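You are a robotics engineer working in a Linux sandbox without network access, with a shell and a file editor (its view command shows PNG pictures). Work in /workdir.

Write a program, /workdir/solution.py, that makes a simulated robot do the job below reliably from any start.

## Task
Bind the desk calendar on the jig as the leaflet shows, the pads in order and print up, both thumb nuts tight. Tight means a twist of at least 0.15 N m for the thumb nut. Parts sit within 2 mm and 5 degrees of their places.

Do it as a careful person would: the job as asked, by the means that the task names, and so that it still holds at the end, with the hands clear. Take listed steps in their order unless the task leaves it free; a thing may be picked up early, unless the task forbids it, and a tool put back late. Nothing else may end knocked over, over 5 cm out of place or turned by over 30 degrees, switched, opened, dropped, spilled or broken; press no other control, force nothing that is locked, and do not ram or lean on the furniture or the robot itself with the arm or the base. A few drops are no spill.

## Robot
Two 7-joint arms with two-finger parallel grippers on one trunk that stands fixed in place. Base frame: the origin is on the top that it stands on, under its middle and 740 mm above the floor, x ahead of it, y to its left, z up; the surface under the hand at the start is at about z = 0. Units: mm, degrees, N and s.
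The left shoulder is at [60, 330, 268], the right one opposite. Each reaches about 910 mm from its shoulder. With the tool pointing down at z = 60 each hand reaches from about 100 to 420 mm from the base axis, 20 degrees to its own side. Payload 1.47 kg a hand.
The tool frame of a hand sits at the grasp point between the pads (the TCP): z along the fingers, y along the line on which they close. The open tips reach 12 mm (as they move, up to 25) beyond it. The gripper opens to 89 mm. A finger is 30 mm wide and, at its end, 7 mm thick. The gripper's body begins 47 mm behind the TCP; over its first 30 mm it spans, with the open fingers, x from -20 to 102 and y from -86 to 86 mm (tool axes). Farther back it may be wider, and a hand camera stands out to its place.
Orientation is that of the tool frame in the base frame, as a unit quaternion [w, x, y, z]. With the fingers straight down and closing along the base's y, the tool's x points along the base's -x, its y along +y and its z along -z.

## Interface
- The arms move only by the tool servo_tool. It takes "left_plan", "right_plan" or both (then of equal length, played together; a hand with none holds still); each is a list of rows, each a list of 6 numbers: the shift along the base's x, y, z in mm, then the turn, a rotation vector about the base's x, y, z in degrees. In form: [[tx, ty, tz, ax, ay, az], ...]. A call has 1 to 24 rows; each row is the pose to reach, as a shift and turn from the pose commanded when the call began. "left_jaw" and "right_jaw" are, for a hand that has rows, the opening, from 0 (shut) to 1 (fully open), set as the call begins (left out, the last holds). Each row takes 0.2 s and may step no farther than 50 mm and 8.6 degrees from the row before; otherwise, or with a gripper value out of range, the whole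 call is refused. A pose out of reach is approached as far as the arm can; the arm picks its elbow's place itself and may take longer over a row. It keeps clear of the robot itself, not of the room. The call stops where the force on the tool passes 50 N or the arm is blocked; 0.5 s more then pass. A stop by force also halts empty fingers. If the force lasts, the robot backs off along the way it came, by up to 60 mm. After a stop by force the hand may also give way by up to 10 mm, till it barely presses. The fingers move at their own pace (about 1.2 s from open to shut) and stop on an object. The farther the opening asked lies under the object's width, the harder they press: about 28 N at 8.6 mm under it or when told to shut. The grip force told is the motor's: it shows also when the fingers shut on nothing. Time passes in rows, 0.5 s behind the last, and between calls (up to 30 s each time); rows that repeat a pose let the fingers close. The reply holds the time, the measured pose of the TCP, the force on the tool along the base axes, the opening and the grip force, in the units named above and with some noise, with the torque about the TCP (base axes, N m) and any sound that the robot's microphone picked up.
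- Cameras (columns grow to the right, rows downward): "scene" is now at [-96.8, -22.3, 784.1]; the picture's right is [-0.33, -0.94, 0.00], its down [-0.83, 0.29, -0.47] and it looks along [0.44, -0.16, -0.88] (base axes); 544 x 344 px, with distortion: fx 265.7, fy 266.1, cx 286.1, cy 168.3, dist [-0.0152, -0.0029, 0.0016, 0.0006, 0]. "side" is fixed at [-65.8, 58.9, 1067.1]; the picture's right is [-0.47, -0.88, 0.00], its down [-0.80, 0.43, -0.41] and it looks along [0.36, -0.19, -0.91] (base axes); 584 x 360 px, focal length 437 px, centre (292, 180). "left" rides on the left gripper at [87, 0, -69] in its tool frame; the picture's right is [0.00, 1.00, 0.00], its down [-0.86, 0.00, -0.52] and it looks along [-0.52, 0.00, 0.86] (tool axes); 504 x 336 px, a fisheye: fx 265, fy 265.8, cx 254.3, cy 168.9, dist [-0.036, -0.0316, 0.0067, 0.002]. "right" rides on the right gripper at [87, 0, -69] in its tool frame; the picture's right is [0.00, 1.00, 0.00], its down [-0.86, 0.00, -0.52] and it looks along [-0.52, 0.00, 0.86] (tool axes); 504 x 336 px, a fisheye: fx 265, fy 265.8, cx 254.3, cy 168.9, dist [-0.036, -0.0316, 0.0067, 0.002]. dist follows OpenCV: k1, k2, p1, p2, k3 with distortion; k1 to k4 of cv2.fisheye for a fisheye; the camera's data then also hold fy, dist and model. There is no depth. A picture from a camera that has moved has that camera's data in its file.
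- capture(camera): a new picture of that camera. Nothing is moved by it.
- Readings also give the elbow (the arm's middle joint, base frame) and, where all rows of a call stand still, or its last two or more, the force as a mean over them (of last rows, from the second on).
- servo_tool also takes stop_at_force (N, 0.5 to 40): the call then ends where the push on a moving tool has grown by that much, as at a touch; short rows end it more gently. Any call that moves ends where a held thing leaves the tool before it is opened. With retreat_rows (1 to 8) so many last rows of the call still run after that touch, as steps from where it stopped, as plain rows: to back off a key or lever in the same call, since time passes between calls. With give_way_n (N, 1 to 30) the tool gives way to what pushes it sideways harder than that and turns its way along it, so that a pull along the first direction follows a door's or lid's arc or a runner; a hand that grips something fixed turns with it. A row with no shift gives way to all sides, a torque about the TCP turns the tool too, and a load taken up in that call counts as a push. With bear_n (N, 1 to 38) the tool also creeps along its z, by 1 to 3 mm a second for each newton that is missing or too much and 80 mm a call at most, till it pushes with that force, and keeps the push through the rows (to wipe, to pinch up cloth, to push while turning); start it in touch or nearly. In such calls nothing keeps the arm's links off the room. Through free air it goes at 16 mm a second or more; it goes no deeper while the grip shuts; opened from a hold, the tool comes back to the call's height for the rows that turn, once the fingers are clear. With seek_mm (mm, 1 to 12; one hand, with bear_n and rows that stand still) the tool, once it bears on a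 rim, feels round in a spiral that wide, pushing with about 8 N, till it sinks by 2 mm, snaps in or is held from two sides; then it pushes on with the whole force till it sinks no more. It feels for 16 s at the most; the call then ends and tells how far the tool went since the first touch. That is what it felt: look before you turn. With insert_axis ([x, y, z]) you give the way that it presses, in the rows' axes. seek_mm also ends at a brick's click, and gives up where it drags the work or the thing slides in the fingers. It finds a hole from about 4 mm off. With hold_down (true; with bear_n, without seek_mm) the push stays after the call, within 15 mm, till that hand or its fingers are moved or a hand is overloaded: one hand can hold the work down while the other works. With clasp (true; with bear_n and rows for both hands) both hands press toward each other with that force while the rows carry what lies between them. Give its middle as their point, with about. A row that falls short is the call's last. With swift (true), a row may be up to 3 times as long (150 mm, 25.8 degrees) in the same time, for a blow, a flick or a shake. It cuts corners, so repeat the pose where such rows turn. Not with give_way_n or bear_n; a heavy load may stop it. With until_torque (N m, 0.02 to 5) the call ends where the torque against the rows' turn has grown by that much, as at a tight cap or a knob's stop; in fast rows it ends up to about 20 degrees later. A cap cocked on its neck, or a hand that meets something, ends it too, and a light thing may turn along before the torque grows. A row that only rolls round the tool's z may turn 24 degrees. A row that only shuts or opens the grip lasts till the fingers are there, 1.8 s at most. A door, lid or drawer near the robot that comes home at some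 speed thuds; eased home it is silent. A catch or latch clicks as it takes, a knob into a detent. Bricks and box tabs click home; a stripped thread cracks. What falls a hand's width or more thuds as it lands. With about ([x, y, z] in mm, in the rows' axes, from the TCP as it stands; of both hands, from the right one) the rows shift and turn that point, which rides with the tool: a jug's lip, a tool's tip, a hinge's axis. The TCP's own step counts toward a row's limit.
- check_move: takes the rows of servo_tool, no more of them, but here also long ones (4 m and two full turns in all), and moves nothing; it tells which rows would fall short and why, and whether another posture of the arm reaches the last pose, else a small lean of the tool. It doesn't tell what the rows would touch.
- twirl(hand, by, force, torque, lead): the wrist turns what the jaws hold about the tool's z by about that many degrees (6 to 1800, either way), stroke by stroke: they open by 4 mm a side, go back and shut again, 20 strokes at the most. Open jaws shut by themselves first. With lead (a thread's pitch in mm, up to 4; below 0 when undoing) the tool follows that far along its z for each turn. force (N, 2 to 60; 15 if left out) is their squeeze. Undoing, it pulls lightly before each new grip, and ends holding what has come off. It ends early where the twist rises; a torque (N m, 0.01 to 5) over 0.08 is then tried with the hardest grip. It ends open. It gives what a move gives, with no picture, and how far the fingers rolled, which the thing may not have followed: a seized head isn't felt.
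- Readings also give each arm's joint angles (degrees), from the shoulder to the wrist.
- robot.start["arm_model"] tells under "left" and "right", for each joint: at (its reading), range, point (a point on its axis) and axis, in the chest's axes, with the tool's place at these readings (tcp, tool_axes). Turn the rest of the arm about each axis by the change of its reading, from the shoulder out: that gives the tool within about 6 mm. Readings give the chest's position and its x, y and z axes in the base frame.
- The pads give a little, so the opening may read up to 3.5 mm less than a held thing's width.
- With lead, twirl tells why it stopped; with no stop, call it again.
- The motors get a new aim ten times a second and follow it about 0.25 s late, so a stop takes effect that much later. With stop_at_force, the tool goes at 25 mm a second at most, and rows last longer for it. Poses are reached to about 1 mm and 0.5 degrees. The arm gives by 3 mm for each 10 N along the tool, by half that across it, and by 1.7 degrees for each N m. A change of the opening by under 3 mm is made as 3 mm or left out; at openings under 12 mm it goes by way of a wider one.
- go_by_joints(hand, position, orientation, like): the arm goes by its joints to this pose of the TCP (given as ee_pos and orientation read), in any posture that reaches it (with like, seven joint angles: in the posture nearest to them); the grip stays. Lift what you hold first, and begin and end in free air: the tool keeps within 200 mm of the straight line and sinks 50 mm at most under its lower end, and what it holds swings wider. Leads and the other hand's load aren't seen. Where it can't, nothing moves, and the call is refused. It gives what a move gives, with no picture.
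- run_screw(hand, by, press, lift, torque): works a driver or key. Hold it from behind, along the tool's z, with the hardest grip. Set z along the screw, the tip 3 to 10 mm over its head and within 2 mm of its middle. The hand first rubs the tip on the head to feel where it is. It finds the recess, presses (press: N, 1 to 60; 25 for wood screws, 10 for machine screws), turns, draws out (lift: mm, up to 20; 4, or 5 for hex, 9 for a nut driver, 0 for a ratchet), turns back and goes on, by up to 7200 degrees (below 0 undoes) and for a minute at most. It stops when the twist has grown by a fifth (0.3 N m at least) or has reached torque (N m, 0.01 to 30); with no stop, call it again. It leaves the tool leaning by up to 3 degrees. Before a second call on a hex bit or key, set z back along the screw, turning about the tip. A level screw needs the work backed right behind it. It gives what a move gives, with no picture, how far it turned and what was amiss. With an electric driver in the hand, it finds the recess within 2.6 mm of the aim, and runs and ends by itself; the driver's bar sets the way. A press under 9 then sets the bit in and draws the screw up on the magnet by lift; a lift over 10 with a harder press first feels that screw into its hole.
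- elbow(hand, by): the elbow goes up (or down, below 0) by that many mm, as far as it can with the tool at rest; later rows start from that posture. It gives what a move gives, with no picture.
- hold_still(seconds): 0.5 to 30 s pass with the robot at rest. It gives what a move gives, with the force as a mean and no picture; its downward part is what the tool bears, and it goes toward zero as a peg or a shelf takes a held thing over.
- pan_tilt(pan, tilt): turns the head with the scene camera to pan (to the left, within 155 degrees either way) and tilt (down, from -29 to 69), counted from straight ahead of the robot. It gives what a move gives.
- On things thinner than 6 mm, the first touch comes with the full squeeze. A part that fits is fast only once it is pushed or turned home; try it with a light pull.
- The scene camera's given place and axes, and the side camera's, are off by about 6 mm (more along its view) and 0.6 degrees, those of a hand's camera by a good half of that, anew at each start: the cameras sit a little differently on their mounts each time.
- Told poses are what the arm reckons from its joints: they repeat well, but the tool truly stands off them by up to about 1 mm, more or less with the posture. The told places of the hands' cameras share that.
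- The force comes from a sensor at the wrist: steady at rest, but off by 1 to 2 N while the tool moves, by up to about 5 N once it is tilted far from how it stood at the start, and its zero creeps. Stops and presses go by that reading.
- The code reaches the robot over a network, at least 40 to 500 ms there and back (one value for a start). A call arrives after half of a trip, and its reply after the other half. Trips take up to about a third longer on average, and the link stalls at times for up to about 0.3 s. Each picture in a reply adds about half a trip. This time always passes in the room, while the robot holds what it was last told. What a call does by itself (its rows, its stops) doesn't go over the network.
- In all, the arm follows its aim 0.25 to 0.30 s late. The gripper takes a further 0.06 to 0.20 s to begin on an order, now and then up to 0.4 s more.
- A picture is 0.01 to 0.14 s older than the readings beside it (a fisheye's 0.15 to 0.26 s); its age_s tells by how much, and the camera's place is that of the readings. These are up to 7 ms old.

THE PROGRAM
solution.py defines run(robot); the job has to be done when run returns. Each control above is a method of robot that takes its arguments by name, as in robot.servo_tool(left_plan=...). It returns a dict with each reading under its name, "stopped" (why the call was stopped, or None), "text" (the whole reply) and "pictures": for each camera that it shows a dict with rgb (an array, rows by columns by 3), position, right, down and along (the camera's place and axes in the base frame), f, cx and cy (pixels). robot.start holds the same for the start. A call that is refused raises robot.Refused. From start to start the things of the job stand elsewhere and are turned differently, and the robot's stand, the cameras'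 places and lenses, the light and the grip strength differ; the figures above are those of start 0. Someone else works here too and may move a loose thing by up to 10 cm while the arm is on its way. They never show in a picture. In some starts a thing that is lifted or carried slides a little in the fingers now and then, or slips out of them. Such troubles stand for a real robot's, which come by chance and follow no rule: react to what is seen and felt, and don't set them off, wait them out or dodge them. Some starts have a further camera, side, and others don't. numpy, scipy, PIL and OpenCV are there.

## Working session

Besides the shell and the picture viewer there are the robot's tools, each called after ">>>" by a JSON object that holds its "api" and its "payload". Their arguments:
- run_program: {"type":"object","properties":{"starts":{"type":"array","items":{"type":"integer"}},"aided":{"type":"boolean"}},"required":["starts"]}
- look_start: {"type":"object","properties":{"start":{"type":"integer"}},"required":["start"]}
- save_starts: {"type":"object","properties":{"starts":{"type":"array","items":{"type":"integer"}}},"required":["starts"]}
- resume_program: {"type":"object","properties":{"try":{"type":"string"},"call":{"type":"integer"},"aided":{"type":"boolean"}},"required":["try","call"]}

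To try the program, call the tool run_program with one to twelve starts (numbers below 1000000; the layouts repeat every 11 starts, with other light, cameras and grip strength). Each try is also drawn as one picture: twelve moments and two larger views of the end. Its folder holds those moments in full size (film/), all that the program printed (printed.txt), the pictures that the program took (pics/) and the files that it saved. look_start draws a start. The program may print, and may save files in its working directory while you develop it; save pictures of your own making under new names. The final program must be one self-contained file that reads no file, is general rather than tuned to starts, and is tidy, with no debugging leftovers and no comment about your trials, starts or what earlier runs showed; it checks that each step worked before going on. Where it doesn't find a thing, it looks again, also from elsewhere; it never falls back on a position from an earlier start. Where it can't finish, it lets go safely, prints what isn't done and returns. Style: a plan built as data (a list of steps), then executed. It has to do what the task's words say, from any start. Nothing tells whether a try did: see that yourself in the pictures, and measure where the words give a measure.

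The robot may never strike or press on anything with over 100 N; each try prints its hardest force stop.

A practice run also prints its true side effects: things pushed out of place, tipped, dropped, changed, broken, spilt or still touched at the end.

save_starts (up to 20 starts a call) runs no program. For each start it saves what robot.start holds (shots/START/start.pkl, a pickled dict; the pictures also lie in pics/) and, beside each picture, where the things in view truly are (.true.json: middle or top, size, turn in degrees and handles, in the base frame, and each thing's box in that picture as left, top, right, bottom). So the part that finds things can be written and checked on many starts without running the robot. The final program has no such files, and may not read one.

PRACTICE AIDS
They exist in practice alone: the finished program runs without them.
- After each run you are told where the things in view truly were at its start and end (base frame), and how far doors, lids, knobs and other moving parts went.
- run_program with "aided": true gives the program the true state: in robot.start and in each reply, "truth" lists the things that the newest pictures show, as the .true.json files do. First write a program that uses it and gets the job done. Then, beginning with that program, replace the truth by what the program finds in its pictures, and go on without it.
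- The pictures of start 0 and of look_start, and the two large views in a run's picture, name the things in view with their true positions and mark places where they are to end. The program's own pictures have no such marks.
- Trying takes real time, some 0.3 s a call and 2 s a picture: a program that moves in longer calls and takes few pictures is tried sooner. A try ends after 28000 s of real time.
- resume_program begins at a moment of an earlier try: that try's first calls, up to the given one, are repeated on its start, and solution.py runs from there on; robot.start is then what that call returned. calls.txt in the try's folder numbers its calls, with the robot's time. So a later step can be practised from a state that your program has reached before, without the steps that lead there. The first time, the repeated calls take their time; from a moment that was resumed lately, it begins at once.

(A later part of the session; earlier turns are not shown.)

```bash
cd /workdir && cat src/7a_grips.py src/7b_look.py
```

```text
# ---------------------------------------------------------------- how to take a part

@dataclass
class Choice:
    """One way to take a part to a seat."""
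    merit: float
    hand: Hand
    grip: np.ndarray        # the tool's pose in the part's frame
    idle: np.ndarray        # the other arm's posture meanwhile
    posture: np.ndarray     # the arm's posture above the part


def width_of(name):
    return {"binding post": 2 * POST_RADIUS, "thumb nut": 2 * NUT_RADIUS}.get(name) or SHEETS[name].size[0]


def slant_of(name, grip):
    """How far a sheet is turned about its length from lying square between the fingers."""
    return np.degrees(np.arctan(grip[2, 1] / grip[0, 1])) if name in SHEETS else 0.0


def width_in(name, grip):
    return width_of(name) * np.cos(np.radians(slant_of(name, grip)))


def clear_opening(name):
    return width_of(name) + 15


def grip_at(name, along, height, yaw, tilt):
    """The tool's pose with the middle of its fingertips so far along a line across the part, and
    their lowest corner at this height; a tilt raises the camera's side."""
    tips = shift(along, 0, height + FINGER_WIDTH / 2 * abs(np.sin(np.radians(tilt))))
    return turn(z=yaw) @ tips @ DOWN @ turn(y=tilt) @ shift(z=-tip_depth(width_of(name)))


def toppled(part):
    return part.name in BRASS and tilt_of(part.pose) > 20


def grips_of(part, to_bind):
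    """The grips on a part as pairs of a strain and the tool's pose in the part's frame: those with
    which it can be bound, or those that only get it out of an awkward place or right it."""
    name, yaws = part.name, range(0, 360, 15)
    if name in SHEETS:
        return grips_of_sheet(part, to_bind)
    if toppled(part):
        return [] if to_bind else grips_of_toppled(part)
    if name == "thumb nut":
        ways = [(0, 0)] if to_bind else [(-7, 0), (7, 0), (-5, 15), (6, 12), (-6, -12), (-7, 30), (7, -27)]
        return [(abs(tilt) / 100, grip_at(name, along, 3.5, yaw, tilt)) for along, tilt in ways for yaw in yaws]
    return [(abs(tilt) / 70, grip_at(name, 5, 30 - abs(tilt) / 8, yaw, tilt))
            for tilt in (0, 15, 30, -20) for yaw in yaws]


def grips_of_sheet(part, to_bind):
    """Grips across a sheet, with the fingers closing level; they reach under it where there is room."""
    name, grips = part.name, []
    slant = np.degrees(np.arctan2(-part.pose[2, 0], part.pose[2, 2]))
    square = inverse(resting(name, slant))
    places = (0, -12, 12, -23, 23) if to_bind else (0, -35, 35, -55, 55)
    for yaw, tilt, along in itertools.product((90, -90), (0, 10, 20, 30, 40, -10, -20), places):
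        room = carry(part.pose @ square @ turn(z=yaw), (along, 0, 0))[2]
        middle = along + FINGER_WIDTH / 2 * np.sign(tilt) * (1 - np.cos(np.radians(tilt)))
        for strain, height in ((0.0, -2.5 - 0.05 * abs(tilt)), (0.3, SHEETS[name].size[2] / 2 - 1.5)):
            if room + height > -1 and (strain or room > 6):
                grip = square @ grip_at(name, middle, height, yaw, tilt)
                grips.append((strain + abs(tilt) / 80 + abs(along) / 200, grip))
    return [] if to_bind and abs(slant) > SQUARE else grips


def grips_of_toppled(part):
    """Grips with which toppled brass can be turned toward upright, and some that only move it."""
    name = part.name
    tilt = min(BRASS[name], key=lambda tilt: abs(tilt - tilt_of(part.pose)))
    rest = resting(name, tilt)
    middle = shift(x=carry(rest, middle_of_brass(name))[0])
    grips = [(0.0, grip_at(name, along, height, 180, lean)) for along, height, lean in RIGHTING[tilt]]
    grips += [(0.7, middle @ grip_at(name, 0, 0.5, yaw, lean)) for yaw in (0, 180) for lean in (0, 15)]
    return [(strain, turn(z=spin) @ inverse(rest) @ grip)
            for strain, grip in grips for spin in (range(0, 360, 30) if tilt == 180 else (0,))]


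def rest_for(name, grip):
    """How a part that is held so is set down: a sheet level unless it is held aslant, and brass as
    nearly upright as the hand can lean over the desk."""
    if name in SHEETS:
        slant = slant_of(name, grip)
        return resting(name, slant if abs(slant) > SQUARE else 0)
    square = turn(z=-yaw_of(grip))
    ahead, _, up = (square @ grip)[:3, 2]
    lean = np.degrees(np.arctan2(-ahead, -up))
    return inverse(square) @ resting(name, -lean if lean < -40 else min(0, MOST_LEAN - lean)) @ square


def serves(hand):
    """Whether the held part can be bound with this grip: a sheet has to be held square and near its
    middle, a post from above and a nut on the tool's axis."""
    name = hand.part.name
    tips = carry(hand.grip, (0, 0, tip_depth(width_of(name))))
    if name == "thumb nut":
        return np.hypot(*tips[:2]) < 3 and tilt_of(hand.grip) > 175
    if name == "binding post":
        return tilt_of(hand.grip) > 140 and tips[2] > 18
    return abs(tips[1]) < 32 and abs(slant_of(name, hand.grip)) <= SQUARE


def seats_of(name, slot, stack):
    """The poses in the jig's frame in which this part may go on a stack so high."""
    if name == "binding post":
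        return [level(POCKET_X, POCKET_YS[slot], JIG_SIZE[2] - POCKET_DEPTH, yaw) for yaw in range(0, 360, 90)]
    if name == "thumb nut":
        return [level(POCKET_X, POCKET_YS[slot], stack, yaw) for yaw in range(0, 360, 30)]
    hole_x = SHEETS[name].hole_x
    return [level(POCKET_X - hole_x, 0, stack, yaw) for yaw in ((0,) if hole_x else (0, 180))]


def spare_seats(desk, part):
    """Poses in the jig's frame at the roomiest place on the desk between the arms."""
    things = [*desk.low_boxes(part)[1:], leaflet_box(desk.leaflet)]
    spots = [(x, y, 15.0) for x in range(230, 440, 20) for y in range(-220, 160, 20)]
    x, y, _ = max(spots, key=lambda spot: gap_to_boxes(np.array([[spot]]), 0, things))
    return [inverse(desk.jig) @ level(x, y, 0, yaw) for yaw in range(0, 360, 30)]


def poses_at(hand, name, grip, seat):
    """The tool's poses just over a seat, with the turns that start a nut on its post."""
    tool = hand.jig @ shift(z=10) @ seat @ grip
    screwed = name == "thumb nut" and seat[2, 3] > JIG_SIZE[2]
    return [tool @ turn(z=roll) for roll in ((0, 65, 130, 195) if screwed else (0,))]


def best_seat(desk, hand, part, grip, seats, idle=None, beat=0.0):
    """The ease, the posture above it and the seat that suit this grip best."""
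    best, low, rest = (beat, None, None), desk.low_boxes(part), rest_for(part.name, grip)
    for seat in seats:
        poses = poses_at(hand, part.name, grip, seat @ rest)
        ease, posture = desk.reach(hand, [above(poses[0]), *poses], clear_opening(part.name), low, idle, best[0])
        if posture is not None:
            best = (ease, posture, seat @ rest)
    return best


def hidden(part, tool, low):
    """Whether something stands between a brass part and the camera as the hand comes down to it."""
    line = np.linspace(part.pose[:3, 3] + (0, 0, 8), carry(shift(z=35) @ tool, CAMERA_IN_TOOL), 12)
    return part.name in BRASS and gap_to_boxes(line[None, 1:], 9, low) < 0


def choose(desk, part, seats, grips, mishaps):
    """The best way to take this part to one of the seats, or None. It shuns the mishaps: hands
    with tool poses at which they failed."""
    options, low = [], desk.low_boxes(part)
    for hand, (strain, grip) in itertools.product(desk.hands, grips):
        strain += 0.3 * hidden(part, part.pose @ grip, low)
        strain += sum(0.4 * np.exp(-(np.linalg.norm(difference(tool, part.pose @ grip)) / 30) ** 2)
                      for culprit, tool in mishaps if culprit is hand)
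        for index, idle in enumerate(desk.parks(desk.other(hand))):
            bother = 0.05 * index + (0.05 + abs(idle[2]) / 1000) * (np.abs(desk.other(hand).posture - idle).max() > 15)
            options.append((strain + bother, hand, idle, grip))
    best, opening = None, clear_opening(part.name)
    for strain, hand, idle, grip in sorted(options, key=lambda option: option[0]):
        beat = LEAST_EASE if best is None else best.merit + strain + 0.03
        if beat >= 1:
            break
        tool = part.pose @ grip
        ease, posture = desk.reach(hand, [above(tool), shift(z=3) @ tool], opening, low, idle, beat)
        if posture is not None:
            seat_ease, seat_posture, _ = best_seat(desk, hand, part, grip, seats, idle, beat)
            if seat_posture is not None:
                best = Choice(min(ease, seat_ease) - strain, hand, grip, idle, posture)
    return best


# ---------------------------------------------------------------- looking round

class Lookout:
    """Finds the jig and the parts, and keeps the desk's record of them."""

    def __init__(self, desk):
        self.desk = desk
        self.doubts = []    # places that are worth a closer look

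    def view_of(self, picture, mount=(0.0,) * 6):
        balls = [hand.arm.balls(hand.posture, hand.opening) for hand in self.desk.hands]
        centres = np.vstack([MAST_BALLS[:, :3]] + [centres[0] for centres, _ in balls])
        radii = np.concatenate([MAST_BALLS[:, 3]] + [radii for _, radii in balls])
        return View(picture, (centres, radii), self.desk.leaflet, mount)

    def look(self, hand):
        return self.view_of(hand.photograph(), hand.mount)

    def overviews(self):
        """Pictures of the whole desk: those of the start, then new ones with the head turned."""
        robot = self.desk.robot
        yield from (robot.start["pictures"][name] for name in ("scene", "side") if name in robot.start["pictures"])
        for pan, tilt in ((-15, 58), (10, 62), (-35, 55), (0, 48)):
            robot.pan_tilt(pan=pan, tilt=tilt)
            yield robot.capture(camera="scene")["pictures"]["scene"]

    def find_jig(self):
        desk = self.desk
        for picture in self.overviews():
            view = self.view_of(picture)
            seen = find_flat(view, "jig", 0, (300, 0, 450), 4.0)
            leaflet = None if seen is None else find_leaflet(view, seen.pose)
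            if leaflet is not None:
                desk.jig, desk.leaflet = on_desk(seen.pose), leaflet
                return
        raise Trouble("the jig and its leaflet were not found")

    def calibrate(self, hand):
        """Looks at the jig from four sides and two heights, and so learns how the camera sits."""
        desk, sightings = self.desk, []
        desk.make_room(hand)
        x, y = desk.jig[:2, 3]
        bearing = np.degrees(np.arctan2(y - hand.arm.shoulder[1], x - hand.arm.shoulder[0]))
        stops = []
        for roll in (50, 135, 225, 310):
            low = level(x, y, 85, bearing + roll) @ DOWN
            ways = [desk.reach(hand, [low @ shift(0, aside, -110), low], FULL_OPENING, desk.low_boxes(), beat=0.3)
                    for aside in (70, -70)]
            posture = max(ways, key=lambda way: way[0])[1]
            stops += [] if posture is None else [(posture, low)]
        for posture, low in sorted(stops, key=lambda stop: stop[0][6], reverse=bool(hand.posture[6] > 0)):
            desk.travel(hand, posture)
            views = [self.look(hand)]
            hand.move(low)
            for view in views + [self.look(hand)]:
                seen = find_flat(view, "jig", 0, (x, y, 45))
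                sightings += [] if seen is None else [(view, seen.pose)]
        if len(sightings) < 4:
            raise Trouble(f"the {hand.side} camera does not show the jig")
        hand.mount, hand.jig = calibration(sightings)
        if np.abs(hand.mount[3:]).max() > 3:
            raise Trouble(f"the views of the jig by the {hand.side} camera make no sense")
        desk.leaflet = shift(*(hand.jig - desk.jig)[:3, 3]) @ desk.leaflet
        desk.jig = hand.jig
        for view, _ in sightings:
            view.camera = view.told @ small_motion(hand.mount)
        return [view for view, _ in sightings]

    def look_from(self, x, y, hands):
        """A view of the desk round this point by the first hand that gets there, or None."""
        desk = self.desk
        for hand in hands:
            idle, options = desk.parks(desk.other(hand))[0], []
            for yaw, (height, back) in itertools.product(range(0, 360, 45), ((220, 0), (170, 60))):
                pose = level(x, y, height, yaw) @ shift(-back) @ DOWN
                ease, posture = desk.reach(hand, [pose], hand.opening, desk.low_boxes(), idle, 0.5)
                if posture is not None:
                    options.append((ease - back / 400 - np.abs(posture - hand.posture).max() / 1000, posture))
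            if options:
                desk.make_room(hand, idle)
                desk.travel(hand, max(options, key=lambda option: option[0])[1])
                return self.look(hand)
        return None

    def note(self, view, names):
        """Records what the view shows of the parts with these names, and returns those parts."""
        desk, noted = self.desk, []
        view = without(view, [(part.name, part.pose) for part in desk.parts if part.step])
        sightings, doubts = find_brass(view)
        self.doubts += [place for place in doubts if self.on_top(place)]
        x, y, _ = view.on_level([view.centre - (0, 40)], 0)[0]
        for name in names:
            if name in SHEETS and (view.likeness(name) * view.free > 0.5).sum() > 500:
                known = desk.loose(name)
                z = known[0].pose[2, 3] if known else 0 if name == "header bar" else 10
                region = (*known[0].pose[:2, 3], 130) if known else (x, y, 280)
                seen = find_flat(view, name, z, region, 3.0)
                sightings.append(seen and rested(view, seen))
        sightings = [seen for seen in sightings if seen and self.on_top(seen.pose[:3, 3])]
        for seen in sightings:
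            kin = [part for part in desk.loose(seen.name)
                   if all(other is seen or apart(other.pose, part.pose) > 12 for other in sightings)]
            part = min(kin, key=lambda part: apart(part.pose, seen.pose), default=None)
            if seen.name in desk.missing() and (part is None or apart(part.pose, seen.pose) > 12):
                part = Part(seen.name, seen.pose, seen.grain)
                desk.parts.append(part)
            if part is not None:
                if seen.grain < part.grain + 0.1 or apart(part.pose, seen.pose) > 6:
                    part.update(seen)
                if part.name in SHEETS and abs(part.pose[2, 3] - RAIL_HEIGHT) < 6:
                    desk.racks[part.name] = rack_boxes(part.pose)
                noted.append(part)
        return noted

    def on_top(self, place):
        """Whether this point lies over the desk."""
        x, y, _ = carry(inverse(self.desk.jig), place)
        return place[0] > 40 and x < 400 and -500 < y < 640

    def search(self, views=()):
        """Looks over the desk till all parts are on record: at doubtful places first, then
        wherever most is still unseen."""
        desk, views = self.desk, list(views)
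        cells = [(x, y, 0.0) for x in range(110, 700, 50) for y in range(-650, 500, 50)]
        cells = np.array([cell for cell in cells if self.on_top(cell)
                          and gap_to_boxes(np.array([[cell]]) + (0, 0, 20), 0, [leaflet_box(desk.leaflet)]) > 0])
        closeness = np.exp(-(np.linalg.norm(cells[:, None] - cells, axis=2) / 120) ** 2)
        worth = np.exp(-np.linalg.norm(cells - desk.jig[:3, 3], axis=1) / 300)
        visited = []
        for _ in range(45):
            for view in views:
                self.note(view, desk.missing())
                worth *= [0.15 if view.grain(cell) < 1.3 and view.shows(ring(30, 0, *cell[:2])) > 0.9 else 1 for cell in cells]
            if not desk.missing():
                self.doubts = []
                return
            settled = [(spot, 45) for spot in visited] + [(part.pose[:3, 3], 20 if part.name in BRASS else 110) for part in desk.parts]
            self.doubts = [place for place in self.doubts
                           if all(np.hypot(*(place - other)[:2]) > reach for other, reach in settled)]
            spot = self.doubts[0] if self.doubts else cells[(closeness @ worth * worth ** 0.3).argmax()]
            visited.append(spot)
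            worth *= 1 - 0.8 * np.exp(-(np.linalg.norm((cells - spot)[:, :2], axis=1) / 80) ** 2)
            hands = sorted(desk.hands, key=lambda hand: np.hypot(*(hand.pose[:3, 3] - spot)[:2]))
            view = self.look_from(*spot[:2], hands)
            views = [] if view is None else [view]
        raise Trouble("not found: " + ", ".join(desk.missing()))

    def locate(self, hand, part, leeway):
        """Looks at a loose part from close by; it has to be within leeway of where it was."""
        before, view = part.pose, self.look(hand)
        part.grain = np.inf
        if part not in self.note(view, [part.name]):
            seen = fit(view, part.name, part.pose, level_freedom(part.name, part.pose), 4.0)
            if seen.support < 0.6 or seen.shown < 0.5:
                self.lose(part)
                raise Trouble(f"the {part.name} is no longer where it was")
            part.update(seen)
        if np.abs(difference(before, part.pose)).max() > leeway:
            raise Trouble(f"the {part.name} has been moved")

    def confirm(self, hand, name, seat):
        """Whether the part is seen in its seat, from where the hand is or else from farther up."""
        for again in (False, True):
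            view = self.look_from(*hand.jig[:2, 3], [hand]) if again else self.look(hand)
            seen = view and fit(view, name, hand.jig @ seat, (2, 2, 2, 2, 2, 2), 3.0)
            if seen and seen.support > 0.6 and np.abs(difference(hand.jig @ seat, seen.pose)).max() < 4.5:
                return True
        return False

    def lose(self, part):
        self.desk.parts.remove(part)
        self.doubts.insert(0, part.pose[:3, 3])

    def inspect(self, hand):
        """Sees how the held part sits between the fingers, and returns the view."""
        name, view = hand.part.name, self.look(hand)
        seen = fit(view, name, hand.pose @ inverse(hand.grip), HELD_FREEDOM[name if name in BRASS else "sheet"], 4.0)
        if seen.support < 0.6:
            raise Trouble(f"the {name} is not to be seen between the fingers")
        hand.grip = inverse(seen.pose) @ hand.pose
        return view


HELD_FREEDOM = {"binding post": (2, 2, 1, 2, 2, 8), "thumb nut": (2, 2, 0.5, 1, 1, 0), "sheet": (2, 3, 1.5, 3, 1, 2)}


def on_desk(pose):
    return level(pose[0, 3], pose[1, 3], 0, yaw_of(pose))


def calibration(sightings):
    """The camera's mount and the jig's pose that agree best with these views of the jig."""
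    views, poses = zip(*sightings)
    values = np.r_[np.zeros(6), poses[0][:2, 3], yaw_of(poses[0])]
    for reach in (2.0, 1.5):
        edges = [fit(view, "jig", pose, (3, 3, 3, 0.5, 0.5, 1), reach) for view, pose in zip(views, poses)]

        def misses(values):
            jig = level(*values[6:8], 0, values[8])
            return np.concatenate([
                ((view.project(carry(jig, seen.points), view.told @ small_motion(values[:6])) - seen.pixels)
                 * seen.outward).sum(axis=1) for view, seen in zip(views, edges)] + [values[:6] / (10, 10, 10, 1, 1, 1)])

        values = least_squares(misses, least_squares(misses, values).x, loss="cauchy", f_scale=0.5).x
        jig = level(*values[6:8], 0, values[8])
        poses = [view.camera @ inverse(view.told @ small_motion(values[:6])) @ jig for view in views]
    if np.median(np.abs(misses(values))) > 1.5:
        raise Trouble("the views of the jig do not agree")
    return values[:6], jig
```

```bash
cd /workdir && cat src/8_job.py src/9_run.py; cat devcommon.py dev_job.py dev_drop.py vw.py lg.sh
```

```text
# ---------------------------------------------------------------- the job

class Binder:
    """Carries out the steps of the plan."""

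    def __init__(self, robot):
        self.desk = Desk(robot)
        self.eyes = Lookout(self.desk)
        self.mishaps = []

    def to_do(self):
        """The steps of the plan whose part is not in its place yet."""
        done = [part.step for part in self.desk.parts]
        return [step for step in PLAN if step not in done]

    def persist(self, action, *arguments):
        """Tries a step till it has worked."""
        for _ in range(TRIES):
            try:
                return action(*arguments)
            except Trouble as trouble:
                print(f"Trying again: {trouble}.")
                self.recover()
        raise Trouble(f"it failed {TRIES} times")

    def recover(self):
        """Frees the hands after a trouble; what they still hold stays in them."""
        for hand in self.desk.hands:
            if hand.slipped:
                part, hand.part = hand.part, None
                part.pose = hand.pose @ inverse(hand.grip)
                self.eyes.lose(part)
            if hand.pose[2, 3] < TRAVEL_HEIGHT - 20:
                hand.slide(above(hand.pose), 9.0)

    def prepare(self):
        if self.desk.jig is None:
            self.eyes.find_jig()
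        self.eyes.search([view for hand in self.desk.hands if hand.jig is None for view in self.eyes.calibrate(hand)])

    def bind(self, name, slot):
        """One step of the plan. A part that cannot go on as it is held is set down and taken anew."""
        desk = self.desk
        seats = seats_of(name, slot, desk.stack())
        for _ in range(3):
            hand = next((hand for hand in desk.hands if hand.part), None) or self.fetch(name, seats)
            seat = self.bring(hand, seats) if hand.part.name == name and serves(hand) else None
            if seat is not None:
                break
            self.set_aside(hand)
        else:
            raise Trouble(f"no grip on the {name} serves")
        part = hand.part
        {"binding post": self.set_post, "thumb nut": self.screw_on}.get(name, self.thread)(hand, seat)
        self.release(hand)
        part.pose = desk.jig @ seat
        if not self.eyes.confirm(hand, name, seat):
            self.eyes.lose(part)
            raise Trouble(f"the {name} does not sit in its place")
        part.step = (name, slot)

    def fetch(self, name, seats):
        """Picks up the nearest part of this name, and returns the hand that holds it. Where it
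        lies awkwardly, any grip will do that gets it to a better place."""
        desk = self.desk
        self.eyes.search()
        part = min(desk.loose(name), key=lambda part: apart(part.pose, desk.jig @ seats[0]))
        choice = choose(desk, part, seats, grips_of(part, True), self.mishaps)
        if choice is None or choice.merit < (0.5 if name == "thumb nut" else 0.0):
            relay = choose(desk, part, spare_seats(desk, part), grips_of(part, False), self.mishaps)
            choice = relay if relay and (choice is None or relay.merit > choice.merit + 0.1) else choice
        if choice is None:
            self.eyes.lose(part)
            raise Trouble(f"no hand can take the {name}")
        self.mishaps.append((choice.hand, part.pose @ choice.grip))
        self.take(part, choice)
        self.mishaps.pop()
        return choice.hand

    def take(self, part, choice):
        """Looks at the part twice on the way down to it, grips it and lifts it a little."""
        desk, hand, name = self.desk, choice.hand, part.name
        desk.make_room(hand, choice.idle)
        desk.travel(hand, choice.posture)
        self.eyes.locate(hand, part, 20.0)
        hand.move(shift(z=35) @ part.pose @ choice.grip, 20.0, clear_opening(name))
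        self.eyes.locate(hand, part, 10.0)
        tool = part.pose @ choice.grip
        hand.settle(shift(z=25) @ tool)
        if hand.slide(tool, 4.0, stop_at_force=6.0) and hand.pose[2, 3] > tool[2, 3] + 2.5:
            raise Trouble(f"the fingers met something on their way to the {name}")
        hand.jaws(max(0.0, width_in(name, choice.grip) - 9))
        if not width_in(name, choice.grip) - 4.5 < hand.opening < width_of(name) + 3:
            hand.jaws(clear_opening(name))
            raise Trouble(f"the fingers did not close on the {name}")
        hand.part, hand.grip = part, inverse(part.pose) @ hand.pose
        hand.move(shift(z=25) @ hand.pose, 6.0)
        self.eyes.inspect(hand)

    def bring(self, hand, seats):
        """Carries the held part to above the seat that suits best, and returns that seat, or None
        if it can get to none."""
        _, posture, seat = best_seat(self.desk, hand, hand.part, hand.grip, seats)
        if posture is not None:
            self.desk.haul(hand, posture, poses_at(hand, hand.part.name, hand.grip, seat))
            self.eyes.inspect(hand)
        return seat

    def release(self, hand):
        part, hand.part = hand.part, None
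        hand.jaws(clear_opening(part.name))
        hand.move(shift(z=45) @ hand.pose, 9.0)

    def set_aside(self, hand):
        """Sets the held part down on a free place of the desk."""
        part, seat = hand.part, self.bring(hand, spare_seats(self.desk, hand.part))
        if seat is None:
            raise Trouble(f"there is no place to set the {part.name} down")
        hand.move(hand.jig @ shift(z=10) @ seat @ hand.grip, 20.0)
        if not hand.lower(18):
            raise Trouble(f"the {part.name} does not meet the desk")
        part.pose = hand.jig @ seat
        if tilt_of(seat) > SQUARE:
            self.eyes.lose(part)
        self.release(hand)

    def set_post(self, hand, seat):
        """Stands the post on the jig beside its pocket, to feel the top and to see both at one
        level, then lowers it into the pocket."""
        name = hand.part.name
        beside = shift(0, -20 * np.sign(seat[1, 3]), POCKET_DEPTH) @ seat
        hand.move(hand.jig @ shift(z=8) @ beside @ hand.grip, 20.0)
        if not hand.lower(16):
            raise Trouble("the post does not meet the jig")
        top, view = hand.pose[2, 3], self.eyes.look(hand)
        post = hand.pose @ inverse(hand.grip)
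        jig = fit(without(view, [(name, post)]), "jig", hand.jig, (2, 2, 1, 0.3, 0.3, 0.5), 2.0).pose
        post[2, 3] = jig[2, 3] + JIG_SIZE[2]
        hand.grip = inverse(fit(view, name, post, (2, 2, 0, 1, 1, 5), 2.0).pose) @ hand.pose
        hand.move(shift(z=3) @ hand.pose)
        if not hand.ease_down(jig @ shift(z=-3) @ seat @ hand.grip, top - POCKET_DEPTH + 1.5, 3.0):
            raise Trouble("the post does not go into its pocket")

    def thread(self, hand, seat):
        """Lowers a sheet over both posts, till the fingertips are just above the stack."""
        over = shift(z=POST_TOP - seat[2, 3]) @ seat
        hand.move(hand.jig @ shift(z=12) @ over @ hand.grip, 20.0)
        self.eyes.inspect(hand)
        hand.move(hand.jig @ shift(z=5) @ over @ hand.grip)
        goal = hand.jig @ shift(z=3) @ seat @ hand.grip
        if not hand.ease_down(goal, goal[2, 3] + 2.5, 7.0):
            raise Trouble("the sheet does not go down the posts")

    def screw_on(self, hand, seat):
        """Sets the nut on its post, starts it under a light push, and spins it down till it is tight."""
        over = shift(z=POST_TOP - seat[2, 3]) @ seat
        hand.move(hand.jig @ shift(z=10) @ over @ hand.grip, 20.0)
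        self.eyes.inspect(hand)
        hand.settle(hand.jig @ shift(z=4) @ over @ hand.grip)
        if not hand.lower(14, 1.0, 4.0):
            raise Trouble("the nut does not meet its post")
        for _ in range(3):
            hand.play([(0, 0, 0, 0, 0, -8 * row) for row in range(1, 9)], bear_n=5)
        for _ in range(6):
            stopped = hand.call("twirl", hand=hand.side, by=720, torque=TIGHTENING_TORQUE, lead=THREAD_PITCH)
            self.eyes.inspect(hand)
            if stopped:
                return
        raise Trouble("the nut does not get tight")

    def stand_clear(self):
        for hand in self.desk.hands:
            self.desk.park(hand)


def run(robot):
    binder = Binder(robot)
    try:
        binder.persist(binder.prepare)
        while binder.to_do():
            binder.persist(binder.bind, *binder.to_do()[0])
        print("The calendar is bound.")
    except Trouble as trouble:
        print(f"Not finished ({trouble}). Still to go on the jig: {', '.join(name for name, _ in binder.to_do())}.")
    binder.stand_clear()


# ================================================================ development hook
import pickle, time, traceback, base64, sys
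np.set_printoptions(precision=2, suppress=True, linewidth=220)
LOG = open("log.txt", "w")
def log(*a): print(*a, file=LOG); LOG.flush()
def fmt(p): return "(%.1f %.1f %.1f | %.1f %.1f %.1f)" % (*p[:3, 3], *Rotation.from_matrix(p[:3, :3]).as_euler("xyz", degrees=True))
T0 = time.time()
VIEWS, DESK, STATES, CALLS, TRUTH = [], [], [], [0], [None]
class Counting:
    def __init__(self, robot): self._r = robot; self.start = robot.start; self.Refused = robot.Refused
    def __getattr__(self, name):
        f = getattr(self._r, name)
        def call(**k):
            CALLS[0] += 1
            try: r = f(**k)
            except self.Refused as e: log(CALLS[0], name, "REFUSED", e, k.get("hand"), k.get("like"), [h.posture for h in DESK[0].hands]); raise
            side = k.get("hand") or ("left" if "left_plan" in k else "right" if "right_plan" in k else None)
            if side:
                p = shift(*r[side + "_ee_pos"]); p[:3, :3] = Rotation.from_quat(np.roll(r[side + "_orientation"], -1)).as_matrix()
                rows = k.get(side + "_plan"); rest = {a: b for a, b in k.items() if a not in (side + "_plan", "hand", "position", "orientation", "like")}
                log(CALLS[0], "%.0fs" % r["time"], name[:5], side[0], (len(rows), np.round(rows[-1], 1).tolist()) if rows else "", rest or "", "->", fmt(p @ DOWN), "F", r[side + "_force"], "M", r[side + "_moment"], "o", r[side + "_opening"], r["stopped"] or "")
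                extra = [l for l in r["text"].split("\n") if not l.startswith(("left_", "right_", "time", "chest", "head pan"))]
                if name not in ("go_by_joints", "servo_tool") or r["stopped"] or "sound" in r["text"]: log("    text:", " | ".join(extra)[:400])
            else: log(CALLS[0], name, k, "view", len(VIEWS))
            if r.get("truth"): TRUTH[:] = [r["truth"]]
            return r
        return call
_view_init = View.__init__
def _init(self, picture, robot_balls, leaflet=None, mount=(0.0,) * 6):
    _view_init(self, picture, robot_balls, leaflet, mount)
    self.number = len(VIEWS)
    VIEWS.append(dict(picture=picture, balls=robot_balls, leaflet=leaflet, mount=np.array(mount), call=CALLS[0], truth=TRUTH[0], postures=[h.posture for h in DESK[0].hands], fits=[], parts=[(p.name, p.pose, p.step) for p in DESK[0].parts],
                      hands=[(h.side, h.pose, h.opening, h.jig, h.part and h.part.name, h.grip) for h in DESK[0].hands]))
View.__init__ = _init
_desk_init = Desk.__init__
def _dinit(self, robot):
    _desk_init(self, robot); DESK.append(self)
Desk.__init__ = _dinit
_fit = fit
def fit(view, name, pose, freedom, reach, *a, **k):
    s = _fit(view, name, pose, freedom, reach, *a, **k)
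    who = sys._getframe(1).f_code.co_name
    if who not in ("<listcomp>", "find_flat", "find_brass", "calibration"):
        log("    fit", who, name, fmt(s.pose), "d", difference(pose, s.pose), "shown %.2f sup %.2f open %.2f miss %.2f" % (s.shown, s.support, s.openings, s.miss))
        VIEWS[view.number]["fits"].append((name, s.pose))
    return s
_update = Part.update
def _upd(self, seen):
    _update(self, seen); log("    seen", self.name, fmt(self.pose), "grain %.2f sup %.2f" % (seen.grain, seen.support))
    VIEWS[-1]["fits"].append((self.name, self.pose))
Part.update = _upd
_choose = choose
def choose(desk, part, *a, **k):
    c = _choose(desk, part, *a, **k)
    log("    choose", part.name, fmt(part.pose), c and (c.hand.side, round(c.merit, 2), fmt(part.pose @ c.grip @ DOWN), c.idle.round().tolist()))
    return c
_trouble_init = Trouble.__init__
def _tinit(self, *a): _trouble_init(self, *a); log("!!! TROUBLE", *a)
Trouble.__init__ = _tinit
def state_of(binder):
    d = binder.desk
    return dict(calls=CALLS[0], jig=d.jig, leaflet=d.leaflet, racks=d.racks.copy(), parts=[dict(vars(p)) for p in d.parts],
                hands=[(h.mount, h.jig, d.parts.index(h.part) if h.part in d.parts else None, h.grip) for h in d.hands])
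def restore(binder, S):
    d = binder.desk; d.jig, d.leaflet, d.racks = S["jig"], S["leaflet"], S["racks"]; CALLS[0] = S["calls"]
    d.parts = [Part(**p) for p in S["parts"]]
    for h, (m, j, i, g) in zip(d.hands, S["hands"]): h.mount, h.jig, h.grip, h.part = m, j, g, None if i is None else d.parts[i]
def mark(binder, label):
    log("=====", len(STATES), label, "call", CALLS[0], "cpu %.0f" % time.process_time(), "wall %.0f" % (time.time() - T0)); STATES.append((label, pickle.loads(pickle.dumps(state_of(binder)))))
def marking(method):
    f = getattr(Binder, method)
    def g(self, *a, **k):
        mark(self, (method,) + tuple(x for x in a if isinstance(x, (str, int)) or x is None)); return f(self, *a, **k)
    setattr(Binder, method, g)
for m in ("bind", "set_post", "screw_on", "thread"): marking(m)
def dump():
    pickle.dump(dict(views=VIEWS, mounts={h.side: h.mount for h in DESK[0].hands}, jigs={h.side: h.jig for h in DESK[0].hands}), open("views.pkl", "wb"))
    pickle.dump(STATES, open("states.pkl", "wb"))
STATE = None
_run = run
def run(robot):
    global Binder
    B = Binder
    def make(r):
        b = B(r)
        if STATE: restore(b, STATE)
        return b
    Binder = make
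    try: _run(Counting(robot))
    except Exception:
        traceback.print_exc(limit=-3)
    print("calls", CALLS[0], "views", len(VIEWS), "time", DESK[0].hands[0].reading["time"], "cpu", round(time.process_time()))
    dump()
FORCED = [None]
_rest_for = rest_for
def rest_for(name, grip): return _rest_for(name, grip) if FORCED[0] is None else FORCED[0]
def blind_take(b, part, c):
    d, hand, name = b.desk, c.hand, part.name
    d.make_room(hand, c.idle); d.travel(hand, c.posture); tool = part.pose @ c.grip
    hand.move(shift(z=35) @ tool, 20.0, clear_opening(name)); b.eyes.look(hand)
    hand.settle(shift(z=25) @ tool); hand.slide(tool, 4.0, stop_at_force=6.0); b.eyes.look(hand)
    hand.jaws(max(0.0, width_in(name, c.grip) - 9)); print("  closed", hand.opening, hand.read("force"))
    hand.part, hand.grip = part, inverse(part.pose) @ hand.pose
    hand.move(shift(z=25) @ hand.pose, 6.0)
    try: b.eyes.inspect(hand)
    except Trouble as t: print("  ", t)
def true_of(part):
    T = TRUTH[0]; T = T if isinstance(T, list) else T.get("things", [])
    T = [t for t in T if t["name"].endswith(part.name)]
    return min(T, key=lambda t: np.hypot(*(np.array(t["centre"][:2]) - part.pose[:2, 3])), default=None)
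def photos(b, hand, part, label, ways=((220, 0, 0), (170, 60, 130), (140, 0, 250), (130, 40, 60))):
    d = b.desk; x, y = part.pose[:2, 3]; first = len(VIEWS)
    for z, back, yaw in ways:
        for dy in (0, 30, -30, 60):
            e, q = d.reach(hand, [level(x, y, z, yaw + dy) @ shift(-back) @ DOWN], hand.opening, d.low_boxes(), beat=0.3)
            if q is not None: d.travel(hand, q); b.eyes.look(hand); break
    t = true_of(part); print(label, "views", first, len(VIEWS) - 1, "mine", fmt(part.pose), "truth", t and {k: v for k, v in t.items() if k not in ("name", "box")})
    if t and part.name in BRASS:
        mid = carry(part.pose, (0, 0, 7 if part.name == "thumb nut" else 25)); part.pose = shift(t["centre"][0] - mid[0], t["centre"][1] + 0.7 - mid[1]) @ part.pose
def drop(b, part, lean, tilt, h, x, y, yaws=(60, 75, 45, 90, 225, 315, 300, 135, 0, 180), custom=None, rest=None):
    """takes the part with this lean, and lets it go with the tool at that tilt, its lowest point h high"""
    d, name = b.desk, part.name
    if name in SHEETS: grips = grips_of(part, True)
    else: grips = [(abs(a) / 50, grip_at(name, a, 3.5 if name == "thumb nut" else 30, yaw, lean)) for yaw in range(0, 360, 15) for a in (0, 7, -7)]
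    FORCED[0] = resting(name, tilt_of(part.pose)) if custom else None
    c = choose(d, part, spare_seats(d, part), custom or grips, []); FORCED[0] = None; (blind_take(b, part, c) if custom else b.take(part, c)); hand = c.hand
    for yaw in yaws:
        tool = level(x, y, 0, yaw + 180) @ DOWN @ turn(y=tilt); p = tool @ inverse(hand.grip)
        tool = shift(x - p[0, 3], y - p[1, 3], h - carry(p, np.vstack(SHAPES[name][0]))[:, 2].min()) @ tool
        tool = shift(z=max(0, 1 - carry(tool, [(15, 0, 25), (-15, 0, 25)])[:, 2].min())) @ tool
        e, q = d.reach(hand, [above(tool), shift(z=8) @ tool], clear_opening(name), d.low_boxes(part), beat=0.15)
        if q is not None: break
    else: print("no way for", name); b.set_aside(hand); return hand
    d.haul(hand, q, [shift(z=8) @ tool]); b.eyes.inspect(hand); hand.move(tool, 10.0); part.pose = hand.pose @ inverse(hand.grip); b.release(hand)
    print("dropped", name, "yaw", yaw, fmt(part.pose)); part.pose = level(x, y, 0, yaw_of(part.pose)) if rest is None else level(x, y, 0, np.degrees(np.arctan2(part.pose[1, 2], part.pose[0, 2]))) @ resting(name, rest); photos(b, hand, part, name); settle(part); mark(b, "dropped " + name); return hand
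_inspect = Lookout.inspect
def soft(self, hand):
    try: return _inspect(self, hand)
    except Trouble as t: print("  ", t)
Lookout.inspect = soft
def right(b, part):
    d = b.desk; c = choose(d, part, spare_seats(d, part), grips_of(part, False), []); blind_take(b, part, c); b.set_aside(c.hand)
    if part not in d.parts: d.parts.append(part)
    photos(b, c.hand, part, "righted", ((150, 0, 0), (130, 40, 160))); settle(part)
def settle(part):
    t = true_of(part)
    if part.name in BRASS:
        tilt = min(BRASS[part.name], key=lambda a: abs(a - t["tilt"])); pose = turn(z=np.degrees(np.arctan2(part.pose[1, 2], part.pose[0, 2]))) @ resting(part.name, tilt)
        mid = carry(pose, (0, 0, 7)); part.pose = shift(t["centre"][0] - mid[0] - 0.5, t["centre"][1] - mid[1] - 0.5) @ pose
from t1 import *
import glob,sys
from fitdev import show
def load(run):
    D=pickle.load(open(glob.glob(f'runs/{run}*/views.pkl')[0],'rb')); out=[]
    for n,w in enumerate(D['views']):
        p=w['picture']; side=min(w['hands'],key=lambda h:np.linalg.norm(h[1][:3,3]-p['position']))
        v=View(p,w['balls'],w['leaflet'],D['mounts'][side[0]] if p.get('model')=='fisheye' else np.zeros(6)); v.rgb=p['rgb']; v.side=side[0]; v.hand=side; v.n=n; v.jig=D['jigs'][side[0]]; v.fits=w['fits']; v.parts=w['parts']; out.append(v)
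    return out
def paint(v,fits,k=2,box=None,col=(0,255,255)):
    im=cv2.resize(v.rgb,None,fx=k,fy=k,interpolation=cv2.INTER_CUBIC)
    for name,pose in fits:
        for u in v.project(carry(pose,outline(v,name,pose)[0])): cv2.circle(im,tuple(np.round((u+.5)*k-.5).astype(int).tolist()),0 if k<3 else 1,col,-1)
    if box: im=im[int(box[1]*k):int(box[3]*k),int(box[0]*k):int(box[2]*k)].copy()
    cv2.putText(im,str(v.n),(3,16),0,.6,(255,255,255),2); return im
if __name__=='__main__':
    V=load(sys.argv[1]); k=float(sys.argv[2]); box=[int(a) for a in sys.argv[3].split(',')] if sys.argv[3]!='-' else None
    show([paint(V[int(n)],V[int(n)].fits,k,box) for n in sys.argv[4:]],1560)
#!/bin/bash
# lg.sh RUN [grep pattern]
grep -v "^    text: .*\(force on the tool changed\)" runs/$1*/log.txt | sed "s/stop_at_force/sf/; s/servo //; s/stopped in row.*changed by.*/STOP/; s/np.float64//; s/0\.0, 0\.0, 0\.0\]/]/; s/\(_jaw': [0-9]\.[0-9][0-9]\)[0-9]*/\1/" | grep -E "${2:-.}" | cut -c1-${3:-170}
```

```bash
cd /workdir && cat t1.py t21.py t15.py off.py sub.py; ls; ls runs; nproc
```

```text
from core import *
import pickle,json,core
np.set_printoptions(precision=2,suppress=True,linewidth=200)
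def start_view(i,cam):
    S=pickle.load(open(f'shots/{i}/start.pkl','rb'))
    if cam not in S['pictures']: return None,S
    C=[MAST_BALLS[:9,:3]];R=[MAST_BALLS[:9,3]]
    for h in('left','right'):
        c,r=Arm(h,S).balls(S[h+'_joint angles'],89); C.append(c[0]);R.append(r)
    return View(S['pictures'][cam],(np.vstack(C),np.concatenate(R))),S
def truth(i):
    T={}
    import glob
    for f in glob.glob(f'shots/{i if i<31 else i%11}/pics/*.true.json'):
        for t in json.load(open(f))['things']: t['name']=t['name'].replace('walnut ',''); T[(t['name'],tuple(t['centre']))]=t
    return list(T.values())
def jigof(i): return level(*( (236,-123.5) if i%11==3 else (336,-173.5) if i%11>5 else (286,-173.5)),0)
if __name__=='__main__':
    st={}
    w0=core.wood_among
    def w(c): r=w0(c); st.setdefault('wood',[]).append(r); return r
    core.wood_among=w
    for i in range(31):
        for cam in('scene','left','right'):
            v,S=start_view(i,cam)
            g=np.stack(np.meshgrid(np.linspace(-1,1,7),np.linspace(-1,1,15)),-1).reshape(-1,2)
            items=[(t['name'],level(*t['centre'][:2],t['foot_top_z'][1],t['yaw']+90),(t['size'][1],t['size'][0])) for t in truth(i) if t['name'] in SHEETS]+[('jig',jigof(i)@shift(z=30),(52,170))]
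            for n,p,s in items:
                X=carry(p,np.c_[g*np.array(s)*0.3,g[:,0]*0])
                if v.shows(X)>0.9: st.setdefault(n+' '+('scene' if cam=='scene' else 'hand'),[]).append(np.median(sample(v.colour,v.project(X)),axis=0))
    for k in sorted(st): a=np.array(st[k]); print(k.ljust(20),len(a),np.median(a,0),a.std(0),a.min(0),a.max(0))
    ims=[]
    for i,cam in((3,'scene'),(14,'left'),(20,'right')):
        v,S=start_view(i,cam); im=v.rgb.copy(); im[v.free<.5]=im[v.free<.5]*.5+[100,0,0]; ims.append(im[:336,:504])
    cv2.imwrite('/tmp/m.png',np.hstack(ims)[...,::-1])
from vw import *
V=load('023'); D=pickle.load(open(glob.glob('runs/023*/views.pkl')[0],'rb'))
cases=[(n,83,135.1-90+180) for n in (5,6,7,8,9)]+[(n,180,0) for n in (13,14,15,16,17)]+[(n,90,90) for n in (20,21,22)]+[(n,0,0) for n in (26,27,28,29,30,33,34,35)]
def pose_of(n,tilt,yaw):
    T=D['views'][n]['truth']; t=min([t for t in T if 'nut' in t['name']],key=lambda t:abs(t['centre'][1]-20))
    p=turn(z=yaw)@turn(y=tilt); return shift(*np.array(t['centre'])-carry(p,(0,0,7)))@p
def shape(R,r,h,H=14): core.SHAPES['thumb nut']=([np.vstack([ring(r,z) for z in (0,h)]),np.vstack([ring(R,z) for z in (h,H)])],[])
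shape(11.4,7,4)
P={}
for n,tilt,yaw in cases:
    s=min((fit(V[n],'thumb nut',pose_of(n,tilt,y),(3,3,1,0,0,10),2.0) for y in ((0,) if tilt in(0,180) else range(0,360,45))),key=lambda s:s.miss); P[n]=s.pose
    print(n,tilt,'%.2f'%s.miss,round(yaw_of(s.pose)),(s.pose-pose_of(n,tilt,yaw_of(s.pose)))[:3,3].round(1),end=' | ')
print()
for R in (11.2,11.4,11.6):
  for r,h in ((5,6),(7,3),(7,4),(7,5),(8,3),(8,4),(6,4)):
    shape(R,r,h); m=[fit(V[n],'thumb nut',P[n],(3,3,1,0,0,10),1.5).miss for n,_,_ in cases]; print(R,r,h,'%.3f'%np.mean(m),end=' | ')
  print()
from vw import *
import glob
st={}
for d in sorted(glob.glob('runs/01[78]_*')):
    run=d[5:]; s=int(run.split('start')[1]); T=[t for t in truth(s%11) if t['name'] in SHEETS]; V=load(run)
    for v in V[1:]:
        for t in T:
            n=t['name']; p=level(*t['centre'][:2],t['foot_top_z'][0],t['yaw']+90)
            if any(q[0]==n and (q[2] or apart(q[1],p)>20) for q in v.parts) or v.hand[4] or s in(116,119) and v.n>40: continue
            top=SHAPES[n][0][0]; g=np.stack(np.meshgrid(np.linspace(-.7,.7,9),np.linspace(-.9,.9,41),1),-1).reshape(-1,3); X=carry(p,g*top.max(0))
            gr=v.grain(p[:3,3])
            if gr>1.45 or v.shows(X)<.7: continue
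            px=v.project(X); c=sample(v.colour,px)[sample(v.free,px)>.5]; m=np.median(c,0)
            who=min(COLOURS,key=lambda k:np.linalg.norm((m-COLOURS[k])/COLOUR_SPREAD))
            lum=c[:,2]; ink=np.mean(np.abs(lum-m[2])>.2); dif=np.mean(np.abs(np.diff(sample(v.colour,px)[:,2].reshape(41,9),axis=0)))
            st.setdefault(n,[]).append((*m,ink,dif,gr,s,v.n,who==n))
            if who!=n: print(run,v.n,n,'->',who,m,round(gr,2))
pickle.dump(st,open('/tmp/col.pkl','wb'))
for n,a in st.items():
    a=np.array(a); print(n,len(a),'med',np.median(a[:,:5],0),'min',a[:,:5].min(0),'max',a[:,:5].max(0))
"""offline: a Desk rebuilt from a run's state and the postures of a view"""
from t1 import *
import glob
class R:
    class Refused(Exception): pass
def posture_from(arm, balls, pose):
    best=None
    for sw in (0,-40,40,-135,-90):
        q=arm.solve(pose,sw)
        if q is None: continue
        r=least_squares(lambda q:np.r_[(arm.balls(q,50)[0][0,:len(ARM_BALLS)]-balls).ravel()],q)
        if best is None or r.cost<best.cost: best=r
    q=best.x; q[6]=wrapped(q[6]); return q
def desk_at(run, state, view):
    d0=glob.glob(f'runs/{run}*')[0]; D=pickle.load(open(d0+'/views.pkl','rb')); label,S=pickle.load(open(d0+'/states.pkl','rb'))[state]
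    r=R(); r.start=pickle.load(open('shots/0/start.pkl','rb')); d=Desk(r)
    d.jig,d.leaflet,d.racks=S['jig'],S['leaflet'],S['racks']; d.parts=[Part(**p) for p in S['parts']]
    for h,(m,j,i,g) in zip(d.hands,S['hands']): h.mount,h.jig,h.grip,h.part=m,j,g,None if i is None else d.parts[i]
    w=D['views'][view]; c=w['balls'][0][len(MAST_BALLS):]; n=len(c)//2
    for k,h in enumerate(d.hands):
        q=posture_from(h.arm,c[k*n:k*n+len(ARM_BALLS)],w['hands'][k][1]); setq(h,q); h.reading[h.side+'_opening']=w['hands'][k][2]
    return d,D
def setq(h,q):
    p=h.arm.tool_at(q); h.reading[h.side+'_joint angles']=q; h.reading[h.side+'_ee_pos']=p[:3,3]; h.reading[h.side+'_orientation']=np.roll(Rotation.from_matrix(p[:3,:3]).as_quat(),1)
def view_before(run,call):
    D=pickle.load(open(glob.glob(f'runs/{run}*')[0]+'/views.pkl','rb')); return max(i for i,w in enumerate(D['views']) if w['call']<=call)
def fake(d):
    def go(self,q):
        qs=np.linspace(self.posture,q,30); tr=(self.arm.links(qs)[:,7]@self.arm.tool)[:,:3,3]
        print('   go',self.side,self.posture.round(),'->',q.round(),'tcp',tr[0].round(),tr[-1].round(),'minz',tr[:,2].min().round(),'maxz',tr[:,2].max().round(),'stray',np.linalg.norm(tr-np.linspace(tr[0],tr[-1],30),axis=1).max().round(),'ease %.2f'%d.way_ease(self,self.posture,q)); setq(self,q)
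    def rise(self,h,row=0):
        if self.pose[2,3]<h-5: setq(self,self.arm.follow(self.posture,shift(z=h-self.pose[2,3])@self.pose))
    Hand.go=go; Hand.rise=rise; Hand.call=lambda *a,**k:None
def sub(path, a, b):
    path='/workdir/'+path
    s=open(path).read(); assert s.count(a)==1,(path,a,s.count(a)); open(path,'w').write(s.replace(a,b))
def between(path, a, b, new):
    """replace from the start of a up to (not including) b; b None = end of file"""
    path='/workdir/'+path
    s=open(path).read(); assert s.count(a)==1,(path,a,s.count(a)); i=s.index(a); j=len(s) if b is None else s.index(b,i+1)
    open(path,'w').write(s[:i]+new+s[j:])
build.sh
camlib.py
core.py
dev.sh
dev_drop.py
dev_job.py
dev_nut.py
dev_nut2.py
dev_probe.py
dev_steps.py
dev_survey.py
dev_thread.py
dev_topple.py
devcommon.py
devlib.py
emu.py
exp.py
fitdev.py
g1.py
g2.py
g3.py
kin.py
lg.sh
montage.py
off.py
out.sh
pics
runs
shots
solution.py
src
src_018
start0
sub.py
t1.py
t10.py
t11.py
t12.py
t13.py
t14.py
t15.py
t16.py
t17.py
t18.py
t19.py
t2.py
t20.py
t21.py
t3.py
t4.py
t5.py
t6.py
t7.py
t8.py
t9.py
tile.py
vw.py
002_start0
003_start0
004_start0
005_start0
007_start14
008_start14
009_start12
009_start13
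009_start16
009_start18
009_start21
010_start0
011_start0
012_start0
013_start0
014_start0
015_start0
016_start0
017_start0
017_start1
017_start2
018_start111
018_start113
018_start114
018_start115
018_start116
018_start117
018_start118
018_start119
018_start120
019_start114
020_start114
021_start114
022_start114
023_start114
2
```

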